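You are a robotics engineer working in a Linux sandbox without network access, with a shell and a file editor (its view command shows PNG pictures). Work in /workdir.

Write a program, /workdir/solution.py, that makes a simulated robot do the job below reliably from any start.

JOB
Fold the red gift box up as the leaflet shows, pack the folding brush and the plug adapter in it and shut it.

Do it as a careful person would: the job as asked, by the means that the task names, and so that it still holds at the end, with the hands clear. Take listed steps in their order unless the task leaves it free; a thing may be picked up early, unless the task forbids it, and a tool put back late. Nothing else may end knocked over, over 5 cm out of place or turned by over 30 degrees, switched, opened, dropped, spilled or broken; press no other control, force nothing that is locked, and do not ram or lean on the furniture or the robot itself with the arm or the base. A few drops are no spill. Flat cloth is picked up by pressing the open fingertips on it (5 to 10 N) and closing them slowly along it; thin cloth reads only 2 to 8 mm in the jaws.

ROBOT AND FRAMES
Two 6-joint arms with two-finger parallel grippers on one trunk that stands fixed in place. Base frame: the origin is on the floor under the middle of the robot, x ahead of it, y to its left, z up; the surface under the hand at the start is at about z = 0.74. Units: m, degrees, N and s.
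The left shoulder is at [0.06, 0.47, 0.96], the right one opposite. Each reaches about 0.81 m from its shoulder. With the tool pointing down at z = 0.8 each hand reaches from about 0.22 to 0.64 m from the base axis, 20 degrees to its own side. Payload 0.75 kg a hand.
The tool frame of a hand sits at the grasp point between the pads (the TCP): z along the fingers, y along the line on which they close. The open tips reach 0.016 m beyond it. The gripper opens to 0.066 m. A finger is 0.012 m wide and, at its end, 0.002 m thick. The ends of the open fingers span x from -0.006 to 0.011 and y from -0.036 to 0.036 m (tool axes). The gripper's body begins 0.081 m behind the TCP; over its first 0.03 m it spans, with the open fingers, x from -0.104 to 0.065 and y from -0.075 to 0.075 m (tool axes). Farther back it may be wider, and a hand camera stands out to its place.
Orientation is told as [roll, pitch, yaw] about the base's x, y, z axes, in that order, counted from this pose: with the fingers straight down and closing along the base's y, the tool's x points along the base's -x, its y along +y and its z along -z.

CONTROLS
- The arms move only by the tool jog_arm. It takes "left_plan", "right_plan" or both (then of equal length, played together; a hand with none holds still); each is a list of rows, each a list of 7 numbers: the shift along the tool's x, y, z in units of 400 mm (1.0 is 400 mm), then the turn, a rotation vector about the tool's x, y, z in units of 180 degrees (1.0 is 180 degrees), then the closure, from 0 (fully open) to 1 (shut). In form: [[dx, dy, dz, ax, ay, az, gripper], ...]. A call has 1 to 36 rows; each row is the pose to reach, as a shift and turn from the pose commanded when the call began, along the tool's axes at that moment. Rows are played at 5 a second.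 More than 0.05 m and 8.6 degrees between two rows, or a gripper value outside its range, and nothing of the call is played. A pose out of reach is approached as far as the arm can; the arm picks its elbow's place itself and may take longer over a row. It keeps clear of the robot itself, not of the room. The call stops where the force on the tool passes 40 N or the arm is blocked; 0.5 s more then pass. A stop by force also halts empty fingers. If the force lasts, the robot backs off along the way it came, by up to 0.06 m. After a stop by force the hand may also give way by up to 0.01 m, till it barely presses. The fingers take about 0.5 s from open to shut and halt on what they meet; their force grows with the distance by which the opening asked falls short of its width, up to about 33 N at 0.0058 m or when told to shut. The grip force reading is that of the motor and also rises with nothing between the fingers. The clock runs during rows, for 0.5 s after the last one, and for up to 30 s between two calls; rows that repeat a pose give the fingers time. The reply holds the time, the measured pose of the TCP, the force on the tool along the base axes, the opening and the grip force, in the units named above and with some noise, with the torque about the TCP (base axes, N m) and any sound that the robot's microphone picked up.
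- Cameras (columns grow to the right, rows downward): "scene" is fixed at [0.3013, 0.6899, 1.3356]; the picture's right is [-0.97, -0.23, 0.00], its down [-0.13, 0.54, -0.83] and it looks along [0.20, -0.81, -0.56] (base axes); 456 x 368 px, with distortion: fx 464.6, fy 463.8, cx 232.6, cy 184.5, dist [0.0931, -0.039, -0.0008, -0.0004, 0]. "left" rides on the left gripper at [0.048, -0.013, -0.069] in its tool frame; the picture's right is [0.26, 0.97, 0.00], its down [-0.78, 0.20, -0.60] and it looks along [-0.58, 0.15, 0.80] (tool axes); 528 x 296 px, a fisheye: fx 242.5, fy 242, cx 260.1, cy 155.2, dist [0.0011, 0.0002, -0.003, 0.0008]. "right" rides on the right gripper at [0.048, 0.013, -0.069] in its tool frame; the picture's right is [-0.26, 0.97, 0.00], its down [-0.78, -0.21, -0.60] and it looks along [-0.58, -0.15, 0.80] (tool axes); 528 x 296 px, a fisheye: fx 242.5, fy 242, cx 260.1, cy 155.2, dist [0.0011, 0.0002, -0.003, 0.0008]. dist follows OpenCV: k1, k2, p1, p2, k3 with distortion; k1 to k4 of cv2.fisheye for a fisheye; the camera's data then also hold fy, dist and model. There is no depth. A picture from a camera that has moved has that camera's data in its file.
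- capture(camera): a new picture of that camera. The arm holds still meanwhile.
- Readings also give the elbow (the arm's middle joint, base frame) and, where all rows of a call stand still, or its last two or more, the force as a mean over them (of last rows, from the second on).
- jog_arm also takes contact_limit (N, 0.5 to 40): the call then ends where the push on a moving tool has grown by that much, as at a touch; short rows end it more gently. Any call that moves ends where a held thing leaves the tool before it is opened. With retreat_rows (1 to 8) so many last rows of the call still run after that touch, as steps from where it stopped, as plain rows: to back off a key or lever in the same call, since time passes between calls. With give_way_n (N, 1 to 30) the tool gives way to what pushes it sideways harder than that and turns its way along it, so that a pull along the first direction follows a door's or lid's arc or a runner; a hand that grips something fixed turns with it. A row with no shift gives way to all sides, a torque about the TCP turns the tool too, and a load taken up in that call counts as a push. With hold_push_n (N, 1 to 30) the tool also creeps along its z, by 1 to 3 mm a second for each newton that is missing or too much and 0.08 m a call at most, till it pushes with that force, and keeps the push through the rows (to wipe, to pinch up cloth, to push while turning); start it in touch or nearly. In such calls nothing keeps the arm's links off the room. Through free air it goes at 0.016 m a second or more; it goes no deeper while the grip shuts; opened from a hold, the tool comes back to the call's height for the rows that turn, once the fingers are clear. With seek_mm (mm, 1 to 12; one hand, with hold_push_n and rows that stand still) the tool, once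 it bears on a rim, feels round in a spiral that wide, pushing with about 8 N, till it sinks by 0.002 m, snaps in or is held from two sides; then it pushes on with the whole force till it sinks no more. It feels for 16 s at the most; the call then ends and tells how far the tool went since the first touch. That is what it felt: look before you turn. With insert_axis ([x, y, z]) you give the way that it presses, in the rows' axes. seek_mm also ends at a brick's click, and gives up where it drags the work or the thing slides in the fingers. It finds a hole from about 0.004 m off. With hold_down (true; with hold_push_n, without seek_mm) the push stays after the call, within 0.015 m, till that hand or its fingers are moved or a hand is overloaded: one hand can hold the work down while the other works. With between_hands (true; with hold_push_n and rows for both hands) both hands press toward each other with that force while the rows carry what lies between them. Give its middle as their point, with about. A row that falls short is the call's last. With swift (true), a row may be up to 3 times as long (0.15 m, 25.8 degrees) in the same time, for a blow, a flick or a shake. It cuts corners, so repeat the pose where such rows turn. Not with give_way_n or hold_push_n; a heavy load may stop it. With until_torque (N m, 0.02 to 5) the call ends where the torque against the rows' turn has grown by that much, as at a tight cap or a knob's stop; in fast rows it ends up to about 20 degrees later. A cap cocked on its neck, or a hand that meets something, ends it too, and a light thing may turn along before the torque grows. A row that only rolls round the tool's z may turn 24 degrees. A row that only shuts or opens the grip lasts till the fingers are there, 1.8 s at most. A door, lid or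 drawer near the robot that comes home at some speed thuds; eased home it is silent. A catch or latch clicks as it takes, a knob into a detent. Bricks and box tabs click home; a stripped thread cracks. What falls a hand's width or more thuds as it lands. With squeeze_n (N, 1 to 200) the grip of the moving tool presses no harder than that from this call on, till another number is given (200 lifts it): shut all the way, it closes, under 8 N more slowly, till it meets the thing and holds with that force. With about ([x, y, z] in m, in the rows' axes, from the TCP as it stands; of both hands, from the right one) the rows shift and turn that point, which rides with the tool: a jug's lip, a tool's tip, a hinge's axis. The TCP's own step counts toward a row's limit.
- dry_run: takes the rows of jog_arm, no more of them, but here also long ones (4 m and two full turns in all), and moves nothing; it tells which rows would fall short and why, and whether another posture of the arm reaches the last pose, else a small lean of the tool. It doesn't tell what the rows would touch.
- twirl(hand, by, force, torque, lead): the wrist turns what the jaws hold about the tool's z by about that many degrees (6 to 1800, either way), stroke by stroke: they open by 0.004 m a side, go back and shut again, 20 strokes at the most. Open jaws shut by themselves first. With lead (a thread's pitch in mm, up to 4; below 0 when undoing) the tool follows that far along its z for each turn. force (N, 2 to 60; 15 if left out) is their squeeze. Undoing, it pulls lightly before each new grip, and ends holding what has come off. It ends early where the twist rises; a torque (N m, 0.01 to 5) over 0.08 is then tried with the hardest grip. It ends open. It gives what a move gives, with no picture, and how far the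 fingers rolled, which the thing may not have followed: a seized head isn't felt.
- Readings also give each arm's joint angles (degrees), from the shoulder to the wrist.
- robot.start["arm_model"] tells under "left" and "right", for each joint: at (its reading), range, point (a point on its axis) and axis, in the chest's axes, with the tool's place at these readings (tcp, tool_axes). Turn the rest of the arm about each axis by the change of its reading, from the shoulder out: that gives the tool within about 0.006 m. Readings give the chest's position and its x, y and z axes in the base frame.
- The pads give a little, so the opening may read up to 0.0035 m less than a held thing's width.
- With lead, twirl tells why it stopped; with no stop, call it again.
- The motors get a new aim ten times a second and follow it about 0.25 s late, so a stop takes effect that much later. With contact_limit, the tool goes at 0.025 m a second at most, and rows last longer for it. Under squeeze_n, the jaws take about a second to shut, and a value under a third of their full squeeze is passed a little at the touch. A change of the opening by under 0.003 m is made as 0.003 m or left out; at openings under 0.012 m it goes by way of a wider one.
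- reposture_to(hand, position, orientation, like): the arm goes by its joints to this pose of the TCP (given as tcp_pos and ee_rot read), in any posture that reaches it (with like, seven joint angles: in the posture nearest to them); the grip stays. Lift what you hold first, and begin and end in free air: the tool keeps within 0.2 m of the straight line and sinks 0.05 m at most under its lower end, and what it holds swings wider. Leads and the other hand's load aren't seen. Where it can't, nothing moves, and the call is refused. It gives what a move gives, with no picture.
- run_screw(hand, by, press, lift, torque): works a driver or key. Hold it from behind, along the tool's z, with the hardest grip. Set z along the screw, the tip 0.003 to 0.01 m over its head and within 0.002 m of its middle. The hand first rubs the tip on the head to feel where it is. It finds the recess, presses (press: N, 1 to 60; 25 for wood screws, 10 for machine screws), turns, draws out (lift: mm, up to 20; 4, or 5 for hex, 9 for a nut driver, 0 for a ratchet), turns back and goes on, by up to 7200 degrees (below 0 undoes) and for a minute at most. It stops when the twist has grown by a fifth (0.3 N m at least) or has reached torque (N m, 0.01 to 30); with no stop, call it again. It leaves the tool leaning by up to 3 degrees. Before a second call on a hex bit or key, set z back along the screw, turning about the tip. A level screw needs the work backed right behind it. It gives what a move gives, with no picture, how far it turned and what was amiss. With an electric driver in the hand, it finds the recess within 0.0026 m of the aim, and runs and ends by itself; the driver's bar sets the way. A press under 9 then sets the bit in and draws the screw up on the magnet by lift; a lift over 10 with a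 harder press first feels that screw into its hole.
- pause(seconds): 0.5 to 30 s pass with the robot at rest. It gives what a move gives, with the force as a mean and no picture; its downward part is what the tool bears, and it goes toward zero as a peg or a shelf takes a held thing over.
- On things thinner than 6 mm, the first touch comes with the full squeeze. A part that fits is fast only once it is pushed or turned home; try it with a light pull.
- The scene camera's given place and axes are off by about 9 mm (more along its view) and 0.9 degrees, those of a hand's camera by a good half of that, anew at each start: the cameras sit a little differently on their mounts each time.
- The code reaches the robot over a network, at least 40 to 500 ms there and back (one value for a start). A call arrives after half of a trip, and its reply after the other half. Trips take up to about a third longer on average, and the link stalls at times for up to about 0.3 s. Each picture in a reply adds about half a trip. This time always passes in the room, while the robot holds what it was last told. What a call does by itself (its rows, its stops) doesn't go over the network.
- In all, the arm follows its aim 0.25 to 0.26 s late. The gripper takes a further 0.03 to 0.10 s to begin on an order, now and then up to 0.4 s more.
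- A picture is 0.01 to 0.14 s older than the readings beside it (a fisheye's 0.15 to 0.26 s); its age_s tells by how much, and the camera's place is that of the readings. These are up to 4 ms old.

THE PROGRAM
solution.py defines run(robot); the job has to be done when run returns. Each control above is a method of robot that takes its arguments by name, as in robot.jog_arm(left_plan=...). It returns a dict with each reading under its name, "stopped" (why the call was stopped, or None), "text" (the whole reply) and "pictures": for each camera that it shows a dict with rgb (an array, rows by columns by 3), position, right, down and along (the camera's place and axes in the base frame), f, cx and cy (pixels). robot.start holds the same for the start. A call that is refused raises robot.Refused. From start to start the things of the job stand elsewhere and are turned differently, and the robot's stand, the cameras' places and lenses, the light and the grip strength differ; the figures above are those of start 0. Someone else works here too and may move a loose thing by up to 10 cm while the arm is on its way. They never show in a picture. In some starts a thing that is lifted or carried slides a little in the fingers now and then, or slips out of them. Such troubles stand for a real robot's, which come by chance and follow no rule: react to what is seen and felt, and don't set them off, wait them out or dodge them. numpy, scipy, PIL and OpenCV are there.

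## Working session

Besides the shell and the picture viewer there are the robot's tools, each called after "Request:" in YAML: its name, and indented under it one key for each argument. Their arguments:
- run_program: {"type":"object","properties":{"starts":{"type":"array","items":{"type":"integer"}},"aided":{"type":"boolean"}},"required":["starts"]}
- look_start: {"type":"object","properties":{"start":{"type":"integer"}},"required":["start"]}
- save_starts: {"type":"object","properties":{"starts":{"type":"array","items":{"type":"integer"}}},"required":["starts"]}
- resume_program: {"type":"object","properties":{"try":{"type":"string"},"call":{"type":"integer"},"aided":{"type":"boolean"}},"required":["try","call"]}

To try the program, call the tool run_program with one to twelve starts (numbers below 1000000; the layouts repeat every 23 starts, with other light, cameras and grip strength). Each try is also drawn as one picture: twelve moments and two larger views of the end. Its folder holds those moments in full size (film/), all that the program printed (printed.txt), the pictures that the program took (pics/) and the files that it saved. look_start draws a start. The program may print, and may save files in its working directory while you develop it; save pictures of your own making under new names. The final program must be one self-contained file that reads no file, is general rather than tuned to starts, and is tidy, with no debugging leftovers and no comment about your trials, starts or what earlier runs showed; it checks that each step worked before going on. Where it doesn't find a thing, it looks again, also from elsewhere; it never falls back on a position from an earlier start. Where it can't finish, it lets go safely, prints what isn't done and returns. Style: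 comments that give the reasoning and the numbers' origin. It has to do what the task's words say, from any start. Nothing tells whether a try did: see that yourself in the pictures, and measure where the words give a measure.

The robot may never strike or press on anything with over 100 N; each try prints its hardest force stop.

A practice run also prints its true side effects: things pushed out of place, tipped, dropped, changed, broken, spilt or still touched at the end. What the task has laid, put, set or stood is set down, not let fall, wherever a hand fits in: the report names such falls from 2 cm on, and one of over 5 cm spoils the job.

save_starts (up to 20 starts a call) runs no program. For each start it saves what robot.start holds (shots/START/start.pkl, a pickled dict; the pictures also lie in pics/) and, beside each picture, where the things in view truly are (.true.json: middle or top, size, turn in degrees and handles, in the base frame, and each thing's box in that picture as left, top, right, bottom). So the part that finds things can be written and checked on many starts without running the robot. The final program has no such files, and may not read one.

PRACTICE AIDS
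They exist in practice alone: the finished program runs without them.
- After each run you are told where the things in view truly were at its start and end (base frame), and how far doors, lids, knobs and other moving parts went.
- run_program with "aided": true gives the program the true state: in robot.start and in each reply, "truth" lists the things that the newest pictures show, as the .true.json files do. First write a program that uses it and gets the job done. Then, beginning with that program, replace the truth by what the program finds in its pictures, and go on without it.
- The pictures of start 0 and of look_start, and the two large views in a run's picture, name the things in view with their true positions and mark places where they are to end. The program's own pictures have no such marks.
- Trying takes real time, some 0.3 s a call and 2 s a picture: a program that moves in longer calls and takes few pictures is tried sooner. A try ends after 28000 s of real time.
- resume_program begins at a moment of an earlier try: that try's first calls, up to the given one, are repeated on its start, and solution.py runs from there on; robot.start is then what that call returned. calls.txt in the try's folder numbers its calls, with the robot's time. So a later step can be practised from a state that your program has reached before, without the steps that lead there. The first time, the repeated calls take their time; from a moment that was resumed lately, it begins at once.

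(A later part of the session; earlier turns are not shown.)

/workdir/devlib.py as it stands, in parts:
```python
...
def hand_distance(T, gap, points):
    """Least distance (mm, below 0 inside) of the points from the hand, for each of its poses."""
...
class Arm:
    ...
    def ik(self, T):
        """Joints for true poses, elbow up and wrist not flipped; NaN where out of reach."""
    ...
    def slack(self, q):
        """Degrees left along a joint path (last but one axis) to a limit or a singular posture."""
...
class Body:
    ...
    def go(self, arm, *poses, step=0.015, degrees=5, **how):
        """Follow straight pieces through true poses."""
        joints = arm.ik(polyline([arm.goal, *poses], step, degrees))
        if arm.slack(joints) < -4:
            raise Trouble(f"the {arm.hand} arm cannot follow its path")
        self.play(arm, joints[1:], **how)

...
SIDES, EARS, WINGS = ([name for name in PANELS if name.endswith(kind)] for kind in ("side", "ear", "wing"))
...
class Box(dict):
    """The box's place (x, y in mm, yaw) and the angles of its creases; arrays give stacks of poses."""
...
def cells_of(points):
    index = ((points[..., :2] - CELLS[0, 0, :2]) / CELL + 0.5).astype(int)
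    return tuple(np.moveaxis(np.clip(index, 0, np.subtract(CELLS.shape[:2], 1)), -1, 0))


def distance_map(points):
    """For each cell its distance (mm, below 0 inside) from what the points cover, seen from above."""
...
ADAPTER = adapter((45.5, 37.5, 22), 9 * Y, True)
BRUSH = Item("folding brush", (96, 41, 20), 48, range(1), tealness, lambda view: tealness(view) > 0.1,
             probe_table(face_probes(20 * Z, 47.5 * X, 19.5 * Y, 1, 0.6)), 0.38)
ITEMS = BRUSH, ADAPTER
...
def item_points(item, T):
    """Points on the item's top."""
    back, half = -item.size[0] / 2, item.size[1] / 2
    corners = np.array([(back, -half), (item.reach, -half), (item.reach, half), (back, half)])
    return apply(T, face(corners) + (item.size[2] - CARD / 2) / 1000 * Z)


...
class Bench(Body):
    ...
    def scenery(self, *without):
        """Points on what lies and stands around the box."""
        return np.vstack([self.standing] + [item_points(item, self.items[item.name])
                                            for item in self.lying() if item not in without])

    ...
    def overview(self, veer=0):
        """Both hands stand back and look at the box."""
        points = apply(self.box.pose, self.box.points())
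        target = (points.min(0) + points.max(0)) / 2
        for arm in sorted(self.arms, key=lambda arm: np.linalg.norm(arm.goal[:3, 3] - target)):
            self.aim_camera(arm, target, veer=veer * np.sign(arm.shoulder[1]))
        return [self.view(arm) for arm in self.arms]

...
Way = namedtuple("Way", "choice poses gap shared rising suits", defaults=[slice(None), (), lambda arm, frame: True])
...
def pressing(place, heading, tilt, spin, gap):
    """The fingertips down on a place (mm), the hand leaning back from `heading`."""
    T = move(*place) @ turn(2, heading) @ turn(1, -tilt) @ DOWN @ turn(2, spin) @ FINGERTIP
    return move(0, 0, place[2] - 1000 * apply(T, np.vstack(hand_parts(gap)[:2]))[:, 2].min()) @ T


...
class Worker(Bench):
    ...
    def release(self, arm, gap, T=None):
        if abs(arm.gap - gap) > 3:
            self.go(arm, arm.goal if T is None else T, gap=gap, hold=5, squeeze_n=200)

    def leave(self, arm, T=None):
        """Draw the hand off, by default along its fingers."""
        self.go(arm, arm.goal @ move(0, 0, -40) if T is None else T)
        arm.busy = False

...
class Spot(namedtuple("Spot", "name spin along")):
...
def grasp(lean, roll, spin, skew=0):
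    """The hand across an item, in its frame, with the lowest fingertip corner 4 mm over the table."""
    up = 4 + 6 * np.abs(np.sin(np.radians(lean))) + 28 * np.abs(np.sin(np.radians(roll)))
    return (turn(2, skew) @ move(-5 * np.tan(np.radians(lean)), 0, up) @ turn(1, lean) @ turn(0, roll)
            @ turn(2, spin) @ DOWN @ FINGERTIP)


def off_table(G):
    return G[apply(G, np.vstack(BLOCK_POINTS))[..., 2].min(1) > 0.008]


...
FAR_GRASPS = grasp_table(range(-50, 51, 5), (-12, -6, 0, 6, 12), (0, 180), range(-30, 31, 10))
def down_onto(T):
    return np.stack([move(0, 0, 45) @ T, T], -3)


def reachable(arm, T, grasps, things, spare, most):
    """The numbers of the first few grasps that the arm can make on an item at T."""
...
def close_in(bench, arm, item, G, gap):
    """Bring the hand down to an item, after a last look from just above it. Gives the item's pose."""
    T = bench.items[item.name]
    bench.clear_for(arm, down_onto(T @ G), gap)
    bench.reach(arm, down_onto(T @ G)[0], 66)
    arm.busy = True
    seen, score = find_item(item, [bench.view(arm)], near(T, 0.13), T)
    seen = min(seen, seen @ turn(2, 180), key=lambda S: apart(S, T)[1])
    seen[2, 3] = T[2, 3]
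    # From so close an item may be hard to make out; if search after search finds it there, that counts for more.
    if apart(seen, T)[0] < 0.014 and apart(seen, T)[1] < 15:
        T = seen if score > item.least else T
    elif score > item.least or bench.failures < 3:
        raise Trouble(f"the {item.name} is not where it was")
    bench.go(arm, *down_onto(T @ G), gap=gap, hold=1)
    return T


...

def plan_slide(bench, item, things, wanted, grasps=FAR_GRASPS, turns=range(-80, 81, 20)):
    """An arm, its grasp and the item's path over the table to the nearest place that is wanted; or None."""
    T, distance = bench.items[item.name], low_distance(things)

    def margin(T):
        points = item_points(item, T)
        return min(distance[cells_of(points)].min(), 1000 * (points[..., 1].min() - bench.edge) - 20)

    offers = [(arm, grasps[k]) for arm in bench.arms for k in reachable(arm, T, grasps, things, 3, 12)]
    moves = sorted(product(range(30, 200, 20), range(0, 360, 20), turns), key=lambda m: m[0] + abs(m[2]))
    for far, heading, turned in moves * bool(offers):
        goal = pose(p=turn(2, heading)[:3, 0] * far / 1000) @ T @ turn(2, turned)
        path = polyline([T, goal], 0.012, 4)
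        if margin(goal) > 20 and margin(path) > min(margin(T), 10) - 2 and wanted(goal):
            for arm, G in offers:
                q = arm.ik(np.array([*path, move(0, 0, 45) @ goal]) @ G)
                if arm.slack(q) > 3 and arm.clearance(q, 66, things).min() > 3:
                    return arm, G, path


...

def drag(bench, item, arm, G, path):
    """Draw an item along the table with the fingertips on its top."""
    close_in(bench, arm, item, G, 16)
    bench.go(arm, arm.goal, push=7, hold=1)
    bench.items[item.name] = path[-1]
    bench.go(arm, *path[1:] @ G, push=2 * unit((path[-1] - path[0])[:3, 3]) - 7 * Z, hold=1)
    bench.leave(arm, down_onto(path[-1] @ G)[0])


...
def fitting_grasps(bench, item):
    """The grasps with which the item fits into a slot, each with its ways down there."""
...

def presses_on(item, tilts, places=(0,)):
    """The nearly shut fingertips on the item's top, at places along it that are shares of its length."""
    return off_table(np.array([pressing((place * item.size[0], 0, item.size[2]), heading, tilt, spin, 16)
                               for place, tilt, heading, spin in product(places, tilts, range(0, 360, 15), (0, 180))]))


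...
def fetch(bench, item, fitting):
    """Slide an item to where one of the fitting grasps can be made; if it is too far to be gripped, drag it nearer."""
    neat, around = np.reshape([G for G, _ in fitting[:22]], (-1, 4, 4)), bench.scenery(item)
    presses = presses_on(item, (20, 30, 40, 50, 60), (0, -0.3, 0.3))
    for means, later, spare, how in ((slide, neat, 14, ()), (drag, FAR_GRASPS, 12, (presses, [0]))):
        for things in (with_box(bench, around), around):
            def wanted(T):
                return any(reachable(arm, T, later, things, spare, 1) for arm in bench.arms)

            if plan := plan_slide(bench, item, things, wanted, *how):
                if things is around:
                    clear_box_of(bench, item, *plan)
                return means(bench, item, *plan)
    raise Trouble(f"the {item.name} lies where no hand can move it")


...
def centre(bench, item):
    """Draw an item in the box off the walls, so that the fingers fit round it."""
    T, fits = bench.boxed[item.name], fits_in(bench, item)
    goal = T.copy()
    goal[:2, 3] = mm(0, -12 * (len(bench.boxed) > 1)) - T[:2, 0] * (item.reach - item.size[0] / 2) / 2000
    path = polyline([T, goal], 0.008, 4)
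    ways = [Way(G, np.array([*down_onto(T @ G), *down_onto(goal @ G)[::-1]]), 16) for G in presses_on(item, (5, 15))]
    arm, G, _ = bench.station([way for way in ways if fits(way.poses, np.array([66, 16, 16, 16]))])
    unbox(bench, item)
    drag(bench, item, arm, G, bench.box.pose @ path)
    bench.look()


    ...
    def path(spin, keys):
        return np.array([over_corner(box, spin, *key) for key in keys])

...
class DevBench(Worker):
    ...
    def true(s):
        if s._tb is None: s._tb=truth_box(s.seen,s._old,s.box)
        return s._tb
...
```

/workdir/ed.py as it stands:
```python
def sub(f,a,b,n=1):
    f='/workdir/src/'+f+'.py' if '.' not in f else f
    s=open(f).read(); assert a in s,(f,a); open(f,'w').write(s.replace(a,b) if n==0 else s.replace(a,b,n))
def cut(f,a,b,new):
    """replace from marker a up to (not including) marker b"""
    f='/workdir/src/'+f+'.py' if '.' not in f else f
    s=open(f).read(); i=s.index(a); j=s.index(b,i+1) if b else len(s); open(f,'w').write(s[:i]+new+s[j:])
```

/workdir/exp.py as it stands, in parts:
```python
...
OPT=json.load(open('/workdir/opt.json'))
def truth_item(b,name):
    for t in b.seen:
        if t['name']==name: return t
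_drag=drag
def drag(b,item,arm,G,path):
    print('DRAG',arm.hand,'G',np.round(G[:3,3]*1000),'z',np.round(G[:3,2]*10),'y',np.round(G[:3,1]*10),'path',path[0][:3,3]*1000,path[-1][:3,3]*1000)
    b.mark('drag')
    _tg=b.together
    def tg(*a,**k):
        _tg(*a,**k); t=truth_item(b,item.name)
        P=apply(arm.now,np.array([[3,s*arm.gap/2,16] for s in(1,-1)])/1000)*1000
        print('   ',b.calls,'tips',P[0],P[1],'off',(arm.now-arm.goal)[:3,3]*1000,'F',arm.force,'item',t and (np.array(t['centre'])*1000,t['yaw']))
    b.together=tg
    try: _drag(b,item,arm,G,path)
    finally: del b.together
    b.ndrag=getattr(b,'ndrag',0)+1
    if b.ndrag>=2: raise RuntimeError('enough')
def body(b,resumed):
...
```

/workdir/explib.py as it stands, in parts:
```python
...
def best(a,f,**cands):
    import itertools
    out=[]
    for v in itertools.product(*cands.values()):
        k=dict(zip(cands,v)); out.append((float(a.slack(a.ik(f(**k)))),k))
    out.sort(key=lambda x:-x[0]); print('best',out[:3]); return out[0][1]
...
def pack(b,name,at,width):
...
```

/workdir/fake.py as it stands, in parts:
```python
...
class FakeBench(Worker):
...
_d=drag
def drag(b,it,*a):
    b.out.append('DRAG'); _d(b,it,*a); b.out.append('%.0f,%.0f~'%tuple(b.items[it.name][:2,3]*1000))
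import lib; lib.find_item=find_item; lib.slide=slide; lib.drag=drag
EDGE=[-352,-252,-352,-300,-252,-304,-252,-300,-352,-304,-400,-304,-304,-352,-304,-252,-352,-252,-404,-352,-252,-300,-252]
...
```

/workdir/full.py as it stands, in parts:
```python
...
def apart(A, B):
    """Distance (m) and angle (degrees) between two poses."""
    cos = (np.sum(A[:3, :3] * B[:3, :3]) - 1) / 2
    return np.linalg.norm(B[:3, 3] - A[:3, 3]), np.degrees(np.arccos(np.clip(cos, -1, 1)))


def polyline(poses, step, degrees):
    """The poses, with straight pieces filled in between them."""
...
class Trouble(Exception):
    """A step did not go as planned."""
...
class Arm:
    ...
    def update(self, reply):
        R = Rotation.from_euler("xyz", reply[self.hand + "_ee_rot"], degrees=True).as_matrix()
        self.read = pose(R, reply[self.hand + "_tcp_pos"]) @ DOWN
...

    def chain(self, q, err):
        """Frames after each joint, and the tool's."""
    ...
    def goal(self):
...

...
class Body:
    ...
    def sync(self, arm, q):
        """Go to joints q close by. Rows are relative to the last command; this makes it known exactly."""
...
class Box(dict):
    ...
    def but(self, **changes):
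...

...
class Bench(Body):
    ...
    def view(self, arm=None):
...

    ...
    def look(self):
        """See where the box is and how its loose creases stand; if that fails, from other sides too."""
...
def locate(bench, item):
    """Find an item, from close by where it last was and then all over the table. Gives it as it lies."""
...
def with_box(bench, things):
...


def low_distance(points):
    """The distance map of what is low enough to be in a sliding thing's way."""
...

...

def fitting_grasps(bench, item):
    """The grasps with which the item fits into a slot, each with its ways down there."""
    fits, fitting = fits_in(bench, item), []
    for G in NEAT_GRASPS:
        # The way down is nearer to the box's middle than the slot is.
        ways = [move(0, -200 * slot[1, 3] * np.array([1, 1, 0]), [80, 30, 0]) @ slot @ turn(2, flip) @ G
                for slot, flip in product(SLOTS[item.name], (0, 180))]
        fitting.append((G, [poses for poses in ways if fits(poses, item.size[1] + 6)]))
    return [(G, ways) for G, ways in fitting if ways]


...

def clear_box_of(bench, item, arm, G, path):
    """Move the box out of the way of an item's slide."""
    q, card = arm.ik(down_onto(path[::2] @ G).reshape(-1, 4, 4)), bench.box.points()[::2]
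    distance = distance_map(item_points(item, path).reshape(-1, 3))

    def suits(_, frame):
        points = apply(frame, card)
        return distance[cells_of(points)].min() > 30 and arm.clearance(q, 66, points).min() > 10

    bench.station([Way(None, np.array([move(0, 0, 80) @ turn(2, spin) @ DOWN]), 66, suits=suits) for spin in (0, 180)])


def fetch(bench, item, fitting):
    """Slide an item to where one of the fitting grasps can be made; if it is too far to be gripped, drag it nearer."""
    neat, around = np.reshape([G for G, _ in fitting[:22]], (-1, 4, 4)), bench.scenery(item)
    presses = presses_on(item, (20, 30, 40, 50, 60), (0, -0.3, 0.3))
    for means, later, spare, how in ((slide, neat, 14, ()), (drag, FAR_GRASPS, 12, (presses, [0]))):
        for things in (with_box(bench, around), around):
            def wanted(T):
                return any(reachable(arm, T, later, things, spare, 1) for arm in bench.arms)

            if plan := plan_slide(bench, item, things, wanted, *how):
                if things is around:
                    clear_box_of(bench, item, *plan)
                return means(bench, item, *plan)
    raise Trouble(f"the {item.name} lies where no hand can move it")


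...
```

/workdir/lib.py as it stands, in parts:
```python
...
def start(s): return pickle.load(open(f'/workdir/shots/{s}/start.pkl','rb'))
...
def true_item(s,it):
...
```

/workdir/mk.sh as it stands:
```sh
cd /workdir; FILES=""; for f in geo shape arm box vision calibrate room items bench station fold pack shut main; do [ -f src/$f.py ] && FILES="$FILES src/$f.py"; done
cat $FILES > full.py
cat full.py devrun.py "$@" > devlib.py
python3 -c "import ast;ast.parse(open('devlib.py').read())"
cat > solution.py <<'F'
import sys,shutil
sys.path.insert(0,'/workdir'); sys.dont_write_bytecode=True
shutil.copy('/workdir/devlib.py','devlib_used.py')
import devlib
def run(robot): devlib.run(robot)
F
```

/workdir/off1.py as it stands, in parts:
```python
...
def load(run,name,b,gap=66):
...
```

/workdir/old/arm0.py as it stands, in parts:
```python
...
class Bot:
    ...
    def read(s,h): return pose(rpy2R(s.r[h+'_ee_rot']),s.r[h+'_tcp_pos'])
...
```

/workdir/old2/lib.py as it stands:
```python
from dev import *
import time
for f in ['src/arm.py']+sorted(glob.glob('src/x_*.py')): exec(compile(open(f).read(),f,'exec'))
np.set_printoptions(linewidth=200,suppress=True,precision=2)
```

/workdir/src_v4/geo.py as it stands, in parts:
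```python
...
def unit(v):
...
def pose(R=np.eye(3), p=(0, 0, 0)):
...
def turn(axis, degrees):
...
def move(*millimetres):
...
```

```bash
cd /workdir; cat > e.py <<'E'
from ed import *
sub('pack','''def plan_slide(bench, item, things, wanted, grasps=FAR_GRASPS, turns=range(-80, 81, 20)):''',
'''def plan_slide(bench, item, things, wanted, grasps=FAR_GRASPS, headings=range(0, 360, 20), turns=range(-80, 81, 20)):''')
sub('pack','''product(range(30, 200, 20), range(0, 360, 20), turns)''','''product(range(30, 200, 20), headings, turns)''')
sub('pack','''def drag(bench, item, arm, G, path):
    """Draw an item along the table with the fingertips on its top."""
    close_in(bench, arm, item, G, 16)
    bench.go(arm, arm.goal, push=7, hold=1)
    bench.items[item.name] = path[-1]
    bench.go(arm, *path[1:] @ G, push=2 * unit((path[-1] - path[0])[:3, 3]) - 7 * Z, hold=1)
    bench.leave(arm, down_onto(path[-1] @ G)[0])
''','''def nudge(bench, item, arm, G, path, press=0):
    """Move an item with the nearly shut fingertips: behind it, or pressing on its top with that force (N)."""
    close_in(bench, arm, item, G, 16)
    bench.go(arm, arm.goal, push=press, hold=1)
    bench.items[item.name] = path[-1]
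    bench.go(arm, *path[1:] @ G, push=2 * unit((path[-1] - path[0])[:3, 3]) - press * Z, hold=1)
    bench.leave(arm, down_onto(path[-1] @ G)[0])
''')
sub('pack','''def presses_on(item, tilts, places=(0,)):
    """The nearly shut fingertips on the item's top, at places along it that are shares of its length."""
    return off_table(np.array([pressing((place * item.size[0], 0, item.size[2]), heading, tilt, spin, 16)
                               for place, tilt, heading, spin in product(places, tilts, range(0, 360, 15), (0, 180))]))
''','''def pushes(item, T, way):
    """In an item's frame, the nearly shut fingertips 7 mm over the table and just behind it, to push it that way.

    A leaning finger meets the item short of its tip, so the tip had best lie 8 mm past the item's middle.
    """
    hands = np.array([pressing(8 * past * turn(2, heading)[:3, 0] + 7 * Z, heading, tilt, spin, 16) for
                      past, tilt, heading, spin in product((1, 0, -1), (30, 45, 55), range(-120, 121, 15), (0, 180))])
    behind = move(-np.arange(25, 85, 3), 0, 0) @ off_table(hands)[:, None]
    G = pose(T[:3, :3].T) @ turn(2, way) @ behind
    clear = hand_distance(G, 16, item_points(item, np.eye(4))) > 6
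    return G[range(len(G)), clear.argmax(1)][clear.any(1)]
''')
sub('pack','''    """Slide an item to where one of the fitting grasps can be made; if it is too far to be gripped, drag it nearer."""
    neat, around = np.reshape([G for G, _ in fitting[:22]], (-1, 4, 4)), bench.scenery(item)
    presses = presses_on(item, (20, 30, 40, 50, 60), (0, -0.3, 0.3))
    for means, later, spare, how in ((slide, neat, 14, ()), (drag, FAR_GRASPS, 12, (presses, [0]))):
        for things''','''    """Slide an item to where one of the fitting grasps can be made; if it is too far to be gripped, push it nearer."""
    neat, around = np.reshape([G for G, _ in fitting[:22]], (-1, 4, 4)), bench.scenery(item)
    # Where neither hand gets behind the item, one still gets beside it, and pushes it toward the other shoulder.
    for way in (None, 180, 160, 200, 140, 220, 120, 240):
        means, later, spare = (nudge, FAR_GRASPS, 12) if way else (slide, neat, 14)
        how = (pushes(item, bench.items[item.name], way), [way], [0]) if way else ()
        for things''')
sub('pack','''    ways = [Way(G, np.array([*down_onto(T @ G), *down_onto(goal @ G)[::-1]]), 16) for G in presses_on(item, (5, 15))]
''','''    presses = [pressing(item.size[2] * Z, heading, tilt, spin, 16)
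               for tilt, heading, spin in product((5, 15), range(0, 360, 15), (0, 180))]
    ways = [Way(G, np.array([*down_onto(T @ G), *down_onto(goal @ G)[::-1]]), 16) for G in presses]
''')
sub('pack','''    drag(bench, item, arm, G, bench.box.pose @ path)''','''    nudge(bench, item, arm, G, bench.box.pose @ path, press=7)''')
sub('pack','''    bench.go(arm, *down_onto(T @ G), gap=gap, hold=1)
    return T''','''    bench.release(arm, gap, down_onto(T @ G)[0])
    bench.go(arm, *down_onto(T @ G), hold=1)
    return T''')
E
python e.py; sed -i 's/_d=drag/_d=nudge/; s/def drag(b,it,\*a):/def nudge(b,it,*a,**k):/; s/_d(b,it,\*a);/_d(b,it,*a,**k);/; s/lib.drag=drag/lib.nudge=nudge/' fake.py
sed -i 's/_drag=drag/_drag=nudge/; s/def drag(b,item,arm,G,path):/def nudge(b,item,arm,G,path,**kw):/; s/_drag(b,item,arm,G,path)/_drag(b,item,arm,G,path,**kw)/; s/b.ndrag>=2/b.ndrag>=6/' exp.py
sh mk.sh exp.py; cat lib.py | head -20; sed -n 1,60p src/geo.py; grep -n "def move" -A4 src/geo.py
cat > t.py <<'E'
from fake import *
import copy
rng=np.random.default_rng(0); S=pickle.load(open('surveys.pkl','rb')); RUNS=sorted(S)
cnt={}
for k in range(int(sys.argv[1])):
    run=RUNS[k%len(RUNS)]; r=S[run]; b=FakeBench(r['n']); b.standing=r['standing']; b.edge=r['edge']
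    b.box=Box(x=295,y=-30,yaw=-10,back=42,flap=55,left_wing=75,right_wing=75,front=90,rim=82,inner=98,**dict.fromkeys(SIDES+EARS,90))
    b.overview(); it=ITEMS[k%2]; T0=b.items[it.name]
    for _ in range(200):
        a=rng.uniform(0,360); rr=rng.uniform(.04,.1); T=pose(p=turn(2,a)[:3,0]*rr)@T0
        D=distance_map(b.scenery(it))
        if D[cells_of(item_points(it,T))].min()>5 and not any(reachable(arm,T,FAR_GRASPS,np.zeros((1,3)),3,1) for arm in b.arms): break
    else: continue
    b.items[it.name]=T; d=min(np.linalg.norm((T[:3,3]-arm.shoulder)[:2]) for arm in b.arms); t=time.time()
    try: fetch(b,it,fitting_grasps(b,it)); ok='ok'
    except Trouble as e: ok='FAIL '+str(e)[-30:]
    print(k,it.name[0],(T[:2,3]*1000).round(),'d %.0f'%(d*1000),ok,''.join(b.out),'%.1fs'%(time.time()-t),flush=True)
E
timeout 500 python t.py 60
```

```text
import json,pickle,glob,time,sys
from PIL import Image
for f in 'geo shape arm box vision'.split()+[f for f in 'calibrate room items bench station fold pack shut main'.split() if glob.glob(f'/workdir/src/{f}.py')]: exec(compile(open(f'/workdir/src/{f}.py').read(),f'src/{f}.py','exec'))
np.set_printoptions(linewidth=200,suppress=True,precision=2)
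def start(s): return pickle.load(open(f'/workdir/shots/{s}/start.pkl','rb'))
def truth(s):
    T={}
    for c in ['scene','left','right']:
        for t in json.load(open(f'/workdir/shots/{s}/pics/000_{c}.true.json'))['things']: T.setdefault(t['name'],t)
    return T
def box_true(T):
    b=T['red gift box']; a=b['yaw']; c=np.array(b['centre'])
    if 'red gift box lid flap' in T:
        v=np.array(T['red gift box lid flap']['pivot'])-b['centre']; a=np.degrees(np.arctan2(-v[0],v[1]))
    return Box(x=c[0]*1000,y=c[1]*1000,yaw=a)
def draw(box,view,k=2,camera=None):
    im=cv2.resize(view.pic['rgb'],None,fx=k,fy=k,interpolation=cv2.INTER_CUBIC); fr=panel_frames(box,view.camera if camera is None else camera)
    hid=cv2.resize(1-view.open,None,fx=k,fy=k)>.5; im[hid]=im[hid]//2+np.uint8([0,0,60])
    uv=project(view.pic,on_panels(fr,EDGE_PANEL,np.c_[EDGE_START,edge_height(fr,0)]))
    for p in np.split(uv,EDGE_CUTS): cv2.polylines(im,[np.round(((np.clip(p,-900,1500)+.5)*k-.5)*16).astype(np.int32)],True,(0,255,0),1,cv2.LINE_AA,4)
"""Fold the red gift box as its leaflet shows, pack the folding brush and the plug adapter, and shut it.

The flat blank first serves as a target to calibrate both arms and their cameras. From then on a
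model of the box is fitted to the hands' pictures after every step: it tells where the box is
and how each crease stands, and so whether the step worked or has to be repeated.
"""
import re
from collections import namedtuple
from heapq import heappop, heappush
from itertools import islice, product

import cv2
import numpy as np
from scipy.optimize import least_squares
from scipy.spatial.transform import Rotation

# ---------------------------------------------------------------- geometry
# Poses are 4x4 matrices in metres; most helpers also take stacks of them.

X, Y, Z = np.eye(3)
TABLE = 0.74


def mm(*values):
    return np.array(values, float) / 1000


def unit(v):
    return np.asarray(v, float) / np.linalg.norm(v, axis=-1, keepdims=True)


def pose(R=np.eye(3), p=(0, 0, 0)):
    R, p = np.asarray(R, float), np.asarray(p, float)
    T = np.zeros(np.broadcast_shapes(R.shape[:-2], p.shape[:-1]) + (4, 4))
    T[..., :3, :3], T[..., :3, 3], T[..., 3, 3] = R, p, 1
    return T


def rotation(v):
    return cv2.Rodrigues(np.asarray(v, float))[0]


def rotvec(R):
    return Rotation.from_matrix(R).as_rotvec()


def about(axis, radians):
    """Turn about coordinate axis 0, 1 or 2."""
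    c, s = np.cos(radians), np.sin(radians)
    i, j = (axis + 1) % 3, (axis + 2) % 3
    T = np.zeros(np.shape(c) + (4, 4))
    T[..., axis, axis] = T[..., 3, 3] = 1
    T[..., i, i], T[..., j, j], T[..., j, i], T[..., i, j] = c, c, s, -s
    return T


def turn(axis, degrees):
    return about(axis, np.radians(degrees))


61:def move(*millimetres):
62-    return pose(p=np.stack(np.broadcast_arrays(*millimetres), -1) / 1000)
63-
64-
65-def twist(v):
0 f [639. -21.] d 732 ok DRAG604,39~ 0.5s
1 p [675. 120.] d 708 ok DRAG600,-10~ 0.7s
2 f [667. -29.] d 751 FAIL lies where no hand can move it  0.4s
4 f [681.  52.] d 749 FAIL lies where no hand can move it  0.4s
5 p [627.  65.] d 697 ok DRAG573,20~ 0.4s
6 f [615.  53.] d 695 FAIL lies where no hand can move it  0.5s
8 f [652.   0.] d 756 FAIL lies where no hand can move it  0.4s
11 p [649. -27.] d 737 FAIL lies where no hand can move it  0.5s
12 f [654.  23.] d 744 FAIL lies where no hand can move it  0.5s
16 f [652.  34.] d 735 FAIL lies where no hand can move it  0.5s
17 p [637. -16.] d 734 ok DRAG602,44~ 0.5s
18 f [653.  -1.] d 756 FAIL lies where no hand can move it  0.4s
19 p [651. -16.] d 745 FAIL lies where no hand can move it  0.5s
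20 f [659. -32.] d 742 FAIL lies where no hand can move it  0.5s
21 p [673.  -6.] d 769 FAIL lies where no hand can move it  0.5s
22 f [655.  13.] d 751 FAIL lies where no hand can move it  0.4s
23 p [670. -67.] d 731 FAIL lies where no hand can move it  0.5s
24 f [648.   6.] d 749 FAIL lies where no hand can move it  0.4s
26 f [696.  84.] d 744 FAIL lies where no hand can move it  0.4s
27 p [ 730. -178.] d 731 FAIL lies where no hand can move it  0.5s
30 f [704.  84.] d 750 FAIL lies where no hand can move it  0.4s
31 p [660.  61.] d 726 ok DRAG605,-34~ 0.5s
32 f [622.  37.] d 709 ok DRAG583,5~ 0.4s
34 f [636.   0.] d 743 FAIL lies where no hand can move it  0.5s
36 f [670. -11.] d 763 FAIL lies where no hand can move it  0.5s
40 f [674.   7.] d 769 FAIL lies where no hand can move it  0.4s
41 p [667. -33.] d 749 FAIL lies where no hand can move it  0.5s
42 f [652. -20.] d 744 FAIL lies where no hand can move it  0.4s
44 f [639. -27.] d 729 ok DRAG604,34~ 0.5s
45 p [639.   4.] d 743 FAIL lies where no hand can move it  0.6s
46 f [630. -13.] d 731 ok DRAG595,48~ 0.4s
48 f [669.  49.] d 740 FAIL lies where no hand can move it  0.4s
49 p [732. 149.] d 745 FAIL lies where no hand can move it  0.5s
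50 f [659.   4.] d 759 FAIL lies where no hand can move it  0.4s
52 f [686.  48.] d 755 FAIL lies where no hand can move it  0.4s
53 p [711. 147.] d 726 FAIL lies where no hand can move it  0.4s
54 f [662.  -6.] d 760 FAIL lies where no hand can move it  0.4s
56 f [659.  38.] d 739 FAIL lies where no hand can move it  0.4s
59 p [676. -44.] d 749 FAIL lies where no hand can move it  0.5s
```

```bash
cd /workdir; cat > t1.py <<'E'
from fake import *
b=FakeBench(0)
for it,x,y,yaw in ((BRUSH,667,-29,158),(BRUSH,615,53,111),(ADAPTER,649,-27,-10),(BRUSH,652,0,90),(BRUSH,636,0,60)):
    T=move(x,y,740)@turn(2,yaw); print(it.name,x,y,yaw)
    for way in (180,160,200,140,220,120,240,100,260):
        G=pushes(it,T,way); r=[len(reachable(a,T,G,np.zeros((1,3)),3,999)) for a in b.arms]
        far=[next((f for f in range(30,260,20) if any(reachable(a,pose(p=turn(2,way)[:3,0]*f/1000)@T,FAR_GRASPS,np.zeros((1,3)),sp,1) for a in b.arms)),None) for sp in (3,8,12)]
        print('  ',way,len(G),r,far)
print([ (t,s,len(off_table(pressing(7*Z,0,t,s,16)[None]))) for t in (45,50,55,58,60) for s in (0,180)])
E
python t1.py
```

```text
folding brush 667 -29 158
   180 196 [0, 0] [50, 50, 70]
   160 185 [0, 0] [50, 70, 90]
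   200 195 [0, 0] [30, 30, 50]
   140 193 [0, 0] [70, 70, 90]
   220 199 [0, 0] [30, 30, 50]
   120 194 [0, 0] [70, 70, 90]
   240 203 [0, 0] [30, 30, 50]
   100 198 [0, 0] [90, 90, 110]
   260 202 [0, 0] [50, 50, 70]
folding brush 615 53 111
   180 201 [0, 0] [30, 30, 30]
   160 197 [0, 0] [30, 30, 30]
   200 204 [1, 0] [30, 30, 30]
   140 195 [0, 0] [30, 30, 30]
   220 202 [14, 0] [30, 30, 30]
   120 185 [0, 0] [30, 30, 30]
   240 197 [27, 0] [30, 30, 30]
   100 185 [0, 6] [30, 30, 30]
   260 194 [59, 0] [30, 30, 30]
plug adapter 649 -27 -10
   180 197 [0, 0] [30, 30, 50]
   160 197 [0, 0] [30, 30, 70]
   200 201 [0, 0] [30, 30, 30]
   140 201 [0, 0] [50, 50, 70]
   220 199 [0, 0] [30, 30, 30]
   120 199 [0, 4] [50, 70, 70]
   240 201 [0, 0] [30, 30, 50]
   100 201 [0, 7] [70, 70, 90]
   260 203 [0, 0] [30, 30, 50]
folding brush 652 0 90
   180 204 [0, 0] [50, 50, 70]
   160 202 [0, 0] [30, 50, 50]
   200 202 [0, 0] [30, 50, 50]
   140 196 [0, 0] [30, 50, 50]
   220 196 [0, 0] [30, 50, 50]
   120 194 [0, 0] [30, 50, 50]
   240 194 [0, 0] [30, 50, 50]
   100 185 [0, 5] [50, 50, 70]
   260 185 [4, 0] [50, 50, 70]
folding brush 636 0 60
   180 198 [0, 0] [30, 30, 50]
   160 202 [0, 0] [30, 50, 70]
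   200 194 [0, 0] [30, 30, 50]
   140 202 [0, 0] [50, 70, 70]
   220 195 [0, 0] [30, 30, 50]
   120 198 [0, 2] [70, 70, 70]
   240 186 [1, 0] [30, 30, 50]
   100 194 [0, 15] [90, 90, 110]
   260 195 [15, 0] [30, 30, 50]
[(45, 0, 1), (45, 180, 0), (50, 0, 1), (50, 180, 0), (55, 0, 1), (55, 180, 0), (58, 0, 0), (58, 180, 0), (60, 0, 0), (60, 180, 0)]
```

```bash
cd /workdir; cat > t.py <<'E'
from fake import *
def outline(it):
    if it is BRUSH:
        a=np.radians(np.arange(-90,91,15)); e=np.c_[27.5+20.5*np.cos(a),20.5*np.sin(a)]; s=np.c_[np.arange(-27,28,5),np.full(11,20.5)]
        P=np.vstack([e,-e,s,-s])
    else:
        P=np.array([(x,y) for x in np.linspace(-22.7,22.7,10) for y in np.linspace(-18.7,18.7,8)])
        P=np.c_[P,np.full(len(P),22)]; return np.vstack([P,[(x,y,13) for x in (30,35,41) for y in (-9,9)]])/1000
    return np.c_[P,np.full(len(P),20)]/1000
def gr(item,leans,rolls,skews,alongs,asides=(0,),clear=None):
    L=np.array(list(product(leans,rolls,(0,180),skews,alongs,asides))).T
    G=off_table(move(L[4],L[5],0*L[4])@grasp(*L[:4]))
    if clear is not None: G=G[hand_distance(G,66,outline(item))>clear]
    return G
al=lambda it:(0,-(it.size[0]/2-14),it.size[0]/2-14)
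sets={'now':lambda it:FAR_GRASPS,
 'nowclear':lambda it:gr(it,range(-50,51,5),(-12,0,12),range(-30,31,10),(0,),clear=1),
 'along':lambda it:gr(it,range(-55,56,5),(-12,0,12),range(-30,31,10),al(it),clear=1),
 'along45':lambda it:gr(it,range(-55,56,5),(-12,0,12),range(-45,46,15),al(it),(0,-6,6),clear=1),
 'along60':lambda it:gr(it,range(-55,56,5),(-12,0,12),range(-60,61,15),al(it),(0,-6,6),clear=1)}
rng=np.random.default_rng(0); b=FakeBench(0)
res={}
G={(k,it.name):f(it) for k,f in sets.items() for it in ITEMS}; print({k:len(v) for k,v in G.items()})
def ok(T,g):
    for arm in b.arms:
        farther=turn(2,arm.heading(T[:3,3]))[:3,0]*.005
        j,s=(arm.ik(down_onto(S@g)) for S in (T,pose(p=farther)@T))
        if ((arm.slack(j)>3)&(arm.slack(s)>3)).any(): return True
    return False
for n in range(23):
  for it in ITEMS:
    T0=true_item(n,it)
    for _ in range(30):
        a=rng.uniform(0,360); r=rng.uniform(.04,.1); T=pose(p=turn(2,a)[:3,0]*r)@T0
        d=min(np.linalg.norm((T[:3,3]-arm.shoulder)[:2]) for arm in b.arms)
        o=[True]*len(sets) if d<.64 else [ok(T,G[k,it.name]) for k in sets]
        p=all(o) or any(ok(T,pushes(it,T,w)) for w in (180,200,160,220,140,240,120,260,100))
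        res.setdefault(it.name,[]).append(o+[x or p for x in o])
for k,v in res.items():
    v=np.array(v,float); print(k,'fail',((1-v.mean(0))*100).round(1).reshape(2,-1))
E
time python t.py
```

```text
{('now', 'folding brush'): 1330, ('now', 'plug adapter'): 1330, ('nowclear', 'folding brush'): 738, ('nowclear', 'plug adapter'): 798, ('along', 'folding brush'): 2352, ('along', 'plug adapter'): 2484, ('along45', 'folding brush'): 4584, ('along45', 'plug adapter'): 5714, ('along60', 'folding brush'): 4838, ('along60', 'plug adapter'): 6216}
folding brush fail [[15.7 16.4  7.7  2.9  2.2]
 [ 1.6  1.6  1.3  1.2  1.2]]
plug adapter fail [[7.8 7.8 7.  4.1 3. ]
 [1.7 1.7 1.7 1.7 1.7]]
real	1m13.281s
user	1m13.298s
sys	0m0.135s
```

```bash
cd /workdir; cat > e.py <<'E'
from ed import *
sub('pack','''(None, 180, 160, 200, 140, 220, 120, 240):''','''(None, *sorted(range(100, 261, 10), key=lambda way: abs(way - 180))):''')
sub('pack','''(nudge, FAR_GRASPS, 12)''','''(nudge, FAR_GRASPS, 7)''')
E
python e.py; sh mk.sh exp.py
cat > t.py <<'E'
from fake import *
rng=np.random.default_rng(0); S=pickle.load(open('surveys.pkl','rb')); RUNS=sorted(S)
tot=0
for k in range(int(sys.argv[1])):
    run=RUNS[k//2%len(RUNS)]; r=S[run]; b=FakeBench(r['n']); b.standing=r['standing']; b.edge=r['edge']
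    b.box=Box(x=295,y=-30,yaw=-10,back=42,flap=55,left_wing=75,right_wing=75,front=90,rim=82,inner=98,**dict.fromkeys(SIDES+EARS,90))
    it=ITEMS[k%2]; T0=b.items[it.name]; D=distance_map(b.scenery(it))
    for _ in range(4):
        a=rng.uniform(0,360); rr=rng.uniform(.04,.1); T=pose(p=turn(2,a)[:3,0]*rr)@T0
        if D[cells_of(item_points(it,T))].min()<5: continue
        tot+=1
        if not any(reachable(arm,T,FAR_GRASPS,np.zeros((1,3)),3,1) for arm in b.arms): break
    else: continue
    b.overview(); b.items[it.name]=T; d=min(np.linalg.norm((T[:3,3]-arm.shoulder)[:2]) for arm in b.arms); t=time.time()
    try: fetch(b,it,fitting_grasps(b,it)); ok='ok'
    except Trouble as e: ok='FAIL '+str(e)[-10:]
    print('%s %.0f,%.0f d%.0f'%(it.name[0],*T[:2,3]*1000,d*1000),ok,''.join(b.out),'%.0fs'%(time.time()-t),end=' | ',flush=True)
print(tot)
E
timeout 500 python t.py 140
```

```text
f 639,-21 d732 ok DRAG614,22~ 1s | p 748,151 d758 FAIL an move it  1s | f 623,36 d711 ok DRAG585,3~ 1s | p 626,59 d699 ok DRAG582,34~ 1s | f 631,28 d722 ok DRAG599,-10~ 1s | f 690,59 d752 FAIL an move it  1s | p 639,-36 d724 ok DRAG601,-4~ 1s | f 677,-13 d768 FAIL an move it  1s | p 647,-41 d727 ok DRAG602,13~ 1s | f 730,103 d764 FAIL an move it  1s | f 630,-9 d734 ok DRAG605,35~ 1s | p 690,-82 d739 FAIL an move it  1s | f 661,49 d734 FAIL an move it  1s | p 699,-25 d779 FAIL an move it  1s | f 636,32 d723 FAIL an move it  1s | f 647,-21 d740 ok DRAG615,18~ 1s | f 720,201 d712 FAIL an move it  1s | p 627,65 d697 ok DRAG601,50~ 1s | f 615,53 d695 FAIL an move it  1s | f 697,113 d730 FAIL an move it  1s | f 716,140 d734 FAIL an move it  1s | p 666,-62 d731 FAIL an move it  1s | f 663,50 d735 FAIL an move it  1s | f 645,-29 d732 ok DRAG610,32~ 1s | p 694,-210 d685 ok DRAG666,-200~ 0s | f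 667,59 d733 FAIL an move it  1s | p 731,102 d765 FAIL an move it  1s | f 623,27 d716 ok DRAG603,4~ 1s | f 670,56 d737 FAIL an move it  1s | f 609,-17 d712 ok DRAG586,3~ 1s | p 649,-71 d712 ok DRAG623,-56~ 0s | f 655,-26 d742 FAIL an move it  1s | p 646,-90 d699 ok DRAG621,-75~ 1s | f 731,121 d756 FAIL an move it  1s | f 681,17 d769 FAIL an move it  1s | f 682,32 d760 FAIL an move it  1s | p 711,-198 d706 ok DRAG658,-153~ 1s | p 672,-29 d755 FAIL an move it  1s | 463
```

Request:
resume_program:
  try: "132_start552000"
  call: 697
  aided: true

```text
start 552000: the program ran to its end; ended at 1659 s after 108 calls; force stops 0; side effects: none; picture: runs/135_start552000/film.png
truly, at the start (base frame, m): red gift box middle [0.3, -0.108, 0.741], turned -17.0 degrees; folding brush middle [0.602, 0.066, 0.75], turned 158.0 degrees; red gift box inside top [0.3, -0.107, 0.743], turned -17.0 degrees; plug adapter middle [0.5, -0.222, 0.751], turned -4.0 degrees; lamp lens middle [0.437, 0.635, 0.753], turned -90.0 degrees; small roller middle [0.437, 0.759, 0.771], turned -90.0 degrees; heat dial middle [0.437, 0.696, 0.748], turned -50.0 degrees; medium roller middle [0.509, 0.634, 0.771], turned -90.0 degrees; small roller middle [0.509, 0.696, 0.771], turned -90.0 degrees; medium roller middle [0.509, 0.759, 0.771], turned -90.0 degrees; air baffle middle [0.47, 0.535, 0.752], turned -90.0 degrees; large roller middle [0.581, 0.634, 0.771], turned -90.0 degrees; large roller middle [0.581, 0.696, 0.771], turned -90.0 degrees; pin tub middle [0.427, 0.842, 0.757], turned -90.0 degrees; red gift box right front ear middle [0.388, -0.231, 0.741], turned to -0.0 degrees (shut 90.0, open 0.0); small roller middle [0.581, 0.759, 0.771], turned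 -90.0 degrees
truly, at the end (base frame, m): red gift box middle [0.292, -0.053, 0.741], turned -1.0 degrees; folding brush middle [0.299, -0.012, 0.753], turned -180.0 degrees; red gift box inside top [0.292, -0.051, 0.743], turned -1.0 degrees; plug adapter middle [0.272, -0.072, 0.754], turned -91.0 degrees; red gift box lid flap middle [0.294, 0.148, 0.883], turned to 54.7 degrees (shut 90.0, open 0.0); red gift box left lid wing middle [0.2, 0.094, 0.836], turned to 72.4 degrees (shut 90.0, open 0.0); red gift box lid middle [0.294, 0.104, 0.819], turned to 0.0 degrees (shut 90.0, open 0.0); red gift box wall top middle [0.291, -0.116, 0.799], turned to 81.2 degrees (shut 90.0, open 0.0); red gift box right lid wing middle [0.387, 0.092, 0.836], turned to 72.6 degrees (shut 90.0, open 0.0); red gift box inner wall middle [0.291, -0.113, 0.771], turned to 97.9 degrees (shut 90.0, open 0.0); red gift box front wall middle [0.291, -0.12, 0.77], turned to 89.6 degrees (shut 90.0, open 0.0); red gift box left side middle [0.2, -0.052, 0.77], turned to 89.6 degrees (shut 90.0, open 0.0); red gift box left back ear middle [0.23, 0.013, 0.77], turned to 86.5 degrees (shut 90.0, open 0.0); red gift box back wall middle [0.293, 0.035, 0.76], turned to 40.7 degrees (shut 90.0, open 0.0); red gift box right side middle [0.384, -0.054, 0.77], turned to 89.7 degrees (shut 90.0, open 0.0); red gift box right back ear middle [0.355, 0.011, 0.77], turned to 87.2 degrees (shut 90.0, open 0.0)
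truly, parts that move: red gift box right front ear turns from 90 (shut) to 0 (open) degrees: -0 at the start, -0 to 89.6 on the way, 89.6 at the end; red gift box lid flap turns from 90 (shut) to 0 (open) degrees: 54.9 at the start, 54.7 to 54.9 on the way, 54.7 at the end; red gift box left lid wing turns from 90 (shut) to 0 (open) degrees: 72.4 at the start, 72.4 to 72.4 on the way, 72.4 at the end; red gift box lid turns from 90 (shut) to 0 (open) degrees: 0.4 at the start, 0 to 0.4 on the way, 0 at the end; red gift box wall top turns from 90 (shut) to 0 (open) degrees: 80.6 at the start, 80.6 to 81.3 on the way, 81.2 at the end; red gift box inner wall turns from 90 (shut) to 0 (open) degrees: 98.6 at the start, 97.9 to 99.1 on the way, 97.9 at the end; red gift box front wall turns from 90 (shut) to 0 (open) degrees: 89.6 at the start, 89.6 to 89.7 on the way, 89.6 at the end; red gift box right lid wing turns from 90 (shut) to 0 (open) degrees: 72.6 at the start, 72.6 to 72.6 on the way, 72.6 at the end
```

```bash
cd /workdir; cat runs/135_start552000/dev.txt | cut -c1-200 | head -40
```

```text
705 look 0.001 0.001 (293 -29 -10.4) back=41 lid=5 flap=55 RW=73 LW=75 | err 1 4 0.2 lid+4
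== 8 pack the brush and the adapter
   find fold 0.75 [637.1 -14.2]
DRAG right G [-44.  44.  24.] z [-6. -6. -6.] y [ 7. -7.  0.] path [637.1 -14.2 740. ] [617.8   8.8 740. ]
MARK drag 708 pics 130 wall 813 cpu 1 sim 1481
    709 tips [660.3 -39.  798.3] [687.9 -98.9 798.1] off [ 3.1 -2.3  1.3] F [-4.3 -5.1  3.5] item (array([641., -20., 750.]), 157.0)
   find fold 0.85 [634.7 -18.1]
    712 tips [664.9 -64.  798. ] [671.2 -78.3 798. ] off [0.9 0.2 1.1] F [ 6.7  5.4 -5.9] item (array([641., -20., 750.]), 157.0)
    713 tips [663.4 -65.3 752.2] [669.6 -79.6 752.3] off [-0.7 -1.1  0.3] F [-3.5 -3.3  5.7] item (array([641., -20., 750.]), 157.0)
    714 tips [663.5 -65.1 752.4] [669.7 -79.4 752.5] off [-0.6 -0.9  0.5] F [-3.5 -3.2  5.3] item (array([641., -20., 750.]), 157.0)
    715 tips [635.  -18.8 753.9] [642.1 -32.7 753.8] off [-13.   17.5   1.9] F [ 2.2  0.4 -1.7] item (array([635.,   2., 750.]), 161.0)
    716 tips [646.4 -32.6 798.8] [653.1 -46.7 798.7] off [-2.   3.9  1.8] F [ 5.2  6.  -5.8] item (array([635.,   2., 750.]), 161.0)
   find fold 0.78 [633.3   5.9]
724  glance r 0.001 2.0 1.4 0.0 
727   grip r off 1,2,-0 tips 2.8,-56.5,14.6 2.8,-65.1,14.6 F -2,-4,1 gap 8.6 (293 -28 -10.5) back=41 flap~55 RW=73 LW~72
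736 look 0.003 0.003 (292 -49 -0.3) back=39 lid=4 flap=55 RW=72 LW=74 | err 0 4 0.3 lid+4
736  shifted (292 -49 -0.3) back=39 lid=4 flap=55 RW=72 LW=74 | err 0 4 0.3 lid+4
736 station L None
DRAG left G [  0. -51.  24.] z [-8.  1. -6.] y [ -1. -10.   0.] path [633.3   5.9 740. ] [614. -17. 740.]
MARK drag 736 pics 135 wall 837 cpu 3 sim 1531
    737 tips [674.9  80.9 797.2] [647.2  21.  797.3] off [1.6 1.8 0.4] F [-3.9  5.1  4.2] item (array([635.,   2., 750.]), 161.0)
   find fold 0.86 [631.1   6.7]
    740 tips [658.8  56.1 796.9] [652.3  41.4 796.8] off [-0.6 -1.8 -0.1] F [ 6.4 -5.5 -5.1] item (array([635.,   2., 750.]), 161.0)
    741 tips [657.8  54.6 752.6] [651.2  39.9 752.6] off [-1.6 -3.2  0.7] F [-2.8  3.5  5.2] item (array([635.,   2., 750.]), 161.0)
    742 tips [658.3  54.3 752.6] [651.9  39.6 752.8] off [-1.  -3.5  0.8] F [-4.5  4.2  4.3] item (array([635.,   2., 750.]), 161.0)
    743 tips [632.   13.9 753.8] [624.6  -0.4 753.9] off [-11.7 -18.9   1.8] F [-0.4  1.7  4.1] item (array([624., -25., 750.]), -176.0)
    744 tips [641.4  30.  796.4] [634.5  15.4 796.4] off [-2.2 -3.4 -0.5] F [ 4.9 -5.  -6.3] item (array([624., -25., 750.]), -176.0)
   find fold 0.79 [621.  -22.5]
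   find fold 0.91 [620.4 -22.2]
755   grip r off 2,-0,1 tips 323.8,53.9,18.5 345.9,20.1,12.4 F -4,-2,3 gap 40.8 (292 -53 -0.8) back=41 flap=55 RW=73 LW~72
   find fold 0.80 [559.5 -76.5]
761 station R 
   find fold 0.86 [557.8 -77.9]
767   grip r off 1,-2,-4 tips 255.0,-8.1,1.4 280.3,-37.7,1.4 F -9,-7,2 gap 38.9 (292 -53 -0.8) back=41 flap=55 RW=73 LW~72
   find fold 0.58 [299.3 -12. ]
782 look 0.003 0.003 (292 -49 -0.4) back=39 lid=4 flap=54 RW=72 LW=73 | err 0 4 0.3 lid+4
   find plug 0.73 [ 501.6 -227.3]
785 station R 
   find plug 0.79 [ 501.5 -228.1]
791   grip r off -1,1,-1 tips 192.0,-171.2,3.1 229.2,-172.2,3.1 F 1,0,5 gap 37.2 (292 -53 -0.7) back=41 flap=55 RW=73 LW=72
```

```bash
cd /workdir; cat > e.py <<'E'
from ed import *
sub('pack','''def plan_slide(bench, item, things, wanted, grasps=FAR_GRASPS, headings=range(0, 360, 20), turns=range(-80, 81, 20)):
    """An arm, its grasp and the item's path over the table to the nearest place that is wanted; or None."""
    T, distance = bench.items[item.name], low_distance(things)
''','''def far_grasps(item):
    """Those across the item's middle and then, for still more reach, 18 mm from either end."""
    return np.vstack([move(k * (item.size[0] / 2 - 18), 0, 0) @ FAR_GRASPS for k in (0, -1, 1)])


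def pushes(item, T, way):
    """In an item's frame, the nearly shut fingertips 7 mm over the table and just behind it, to push it that way.

    A leaning finger meets the item short of its tip, so the tip had best lie 8 mm past the item's middle.
    """
    choices = product((8, 0, -8), (30, 45, 55), range(-120, 121, 15), (0, 180))
    hands = np.array([pressing(past * turn(2, heading)[:3, 0] + 7 * Z, heading, tilt, spin, 16)
                      for past, tilt, heading, spin in choices])
    G = pose(T[:3, :3].T) @ turn(2, way) @ move(-np.arange(25, 85, 3), 0, 0) @ off_table(hands)[:, None]
    clear = hand_distance(G, 16, item_points(item, np.eye(4))) > 6
    return G[range(len(G)), clear.argmax(1)][clear.any(1)]


def plan_slide(bench, item, things, wanted, way=None):
    """An arm, its grasp and the item's path over the table to the nearest place that is wanted; or None.

    With `way`, the item isn't gripped but pushed in that direction (degrees).
    """
    T, distance = bench.items[item.name], low_distance(things)
    grasps = pushes(item, T, way) if way else far_grasps(item)
    headings, turns = ([way], [0]) if way else (range(0, 360, 20), range(-80, 81, 20))
''')
s=open('src/pack.py').read()
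a=s.index('def pushes(item, T, way):',s.index('def fitting_grasps')); b=s.index('def clear_box_of')
s=s[:a]+s[b:]
a=s.index('    # Where neither hand gets behind'); b=s.index('    raise Trouble(f"the {item.name} lies where no hand')
s=s[:a]+'''    # Where neither hand gets behind the item, one may still get beside it and push it toward the other shoulder.
    ways = sorted(range(100, 261, 10), key=lambda way: abs(way - 180))
    for way, things in product([None, *ways], (with_box(bench, around), around)):
        later, spare = (FAR_GRASPS, 7) if way else (neat, 14)

        def wanted(T):
            return any(reachable(arm, T, later, things, spare, 1) for arm in bench.arms)

        if plan := plan_slide(bench, item, things, wanted, way):
            if things is around:
                clear_box_of(bench, item, *plan)
            return (nudge if way else slide)(bench, item, *plan)
'''+s[b:]
s=s.replace('''    bench.items[item.name] = path[-1]
    bench.go(arm, *path[1:] @ G, push=2''','''    bench.items[item.name] = path[-1]
    # Leading by 2 N makes up for the tips' slip on its top, or for the gap behind it.
    bench.go(arm, *path[1:] @ G, push=2''')
open('src/pack.py','w').write(s)
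E
python e.py; cat >> exp.py <<'E'
def setup(b,it,x,y,yaw,out):
    it=locate(b,it); T=b.items[it.name]; goal=move(x,y,740)@turn(2,yaw)
    if it is BRUSH and apart(T,goal)[1]>90: goal=goal@turn(2,180)
    for _ in range(4):
        T=b.items[it.name]; path=polyline([T,goal],.012,4); best=(0,)
        if apart(T,goal)[0]<.012 and apart(T,goal)[1]<12: break
        g=far_grasps(it); things=with_box(b,b.scenery(it))
        for arm in b.arms:
            for k in reachable(arm,T,g,things,3,60):
                q=arm.ik(down_onto(path@g[k])); ok=(arm.slack(q)>2); n=np.argmin(np.r_[ok,False])
                if n>best[0]: best=(n,arm,g[k])
        if best[0]<3: break
        slide(b,it,best[1],best[2],path[:best[0]]); locate(b,it)
    if out:
        T=b.items[it.name]; G=pushes(it,T,out[1]); path=polyline([T,pose(p=turn(2,out[1])[:3,0]*out[0]/1000)@T],.012,4)
        arm,k=max(((arm,k) for arm in b.arms for k in reachable(arm,T,G,with_box(b,b.scenery(it)),3,40)),key=lambda e:e[0].slack(e[0].ik(path@G[e[1]])))
        _drag(b,it,arm,G[k],path); locate(b,it)
    t=truth_item(b,it.name); print('SETUP',t and (np.array(t['centre'])*1000,t['yaw']))
_sl=slide
def slide(b,item,arm,G,path):
    print('SLIDE',arm.hand,'G',np.round(G[:3,3]*1000),np.round(G[:3,2]*10),path[0][:2,3]*1000,path[-1][:2,3]*1000); _sl(b,item,arm,G,path)
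    t=truth_item(b,item.name); print('   ->',t and (np.array(t['centre'])*1000,t['yaw']))
def body(b,resumed):
    for a in b.arms: a.update(b.robot.start); a.closure=0.0; a.aim=a.q; a.busy=False
    for a in b.arms: b.sync(a,a.q)
    b.seen=b.robot.start.get('truth',b.seen); b._tb=None
    v=[b.view(a) for a in b.arms]
    b.box=b.box.but(**{k:b.true[k] for k in ('x','y','yaw')}); b.look(); b.failures=0
    for k,*a in OPT.get('setup',[]): setup(b,ITEMS[k],*a)
    print('GO'); chain(b,True,9)
E
echo '{"setup":[[1,625,-120,-50,[45,20]]]}' > opt.json; sh mk.sh exp.py; awk 'length>120' full.py; timeout 500 python t.py 140 | tr '|' '\n' | grep -c FAIL
```

```text
15
```

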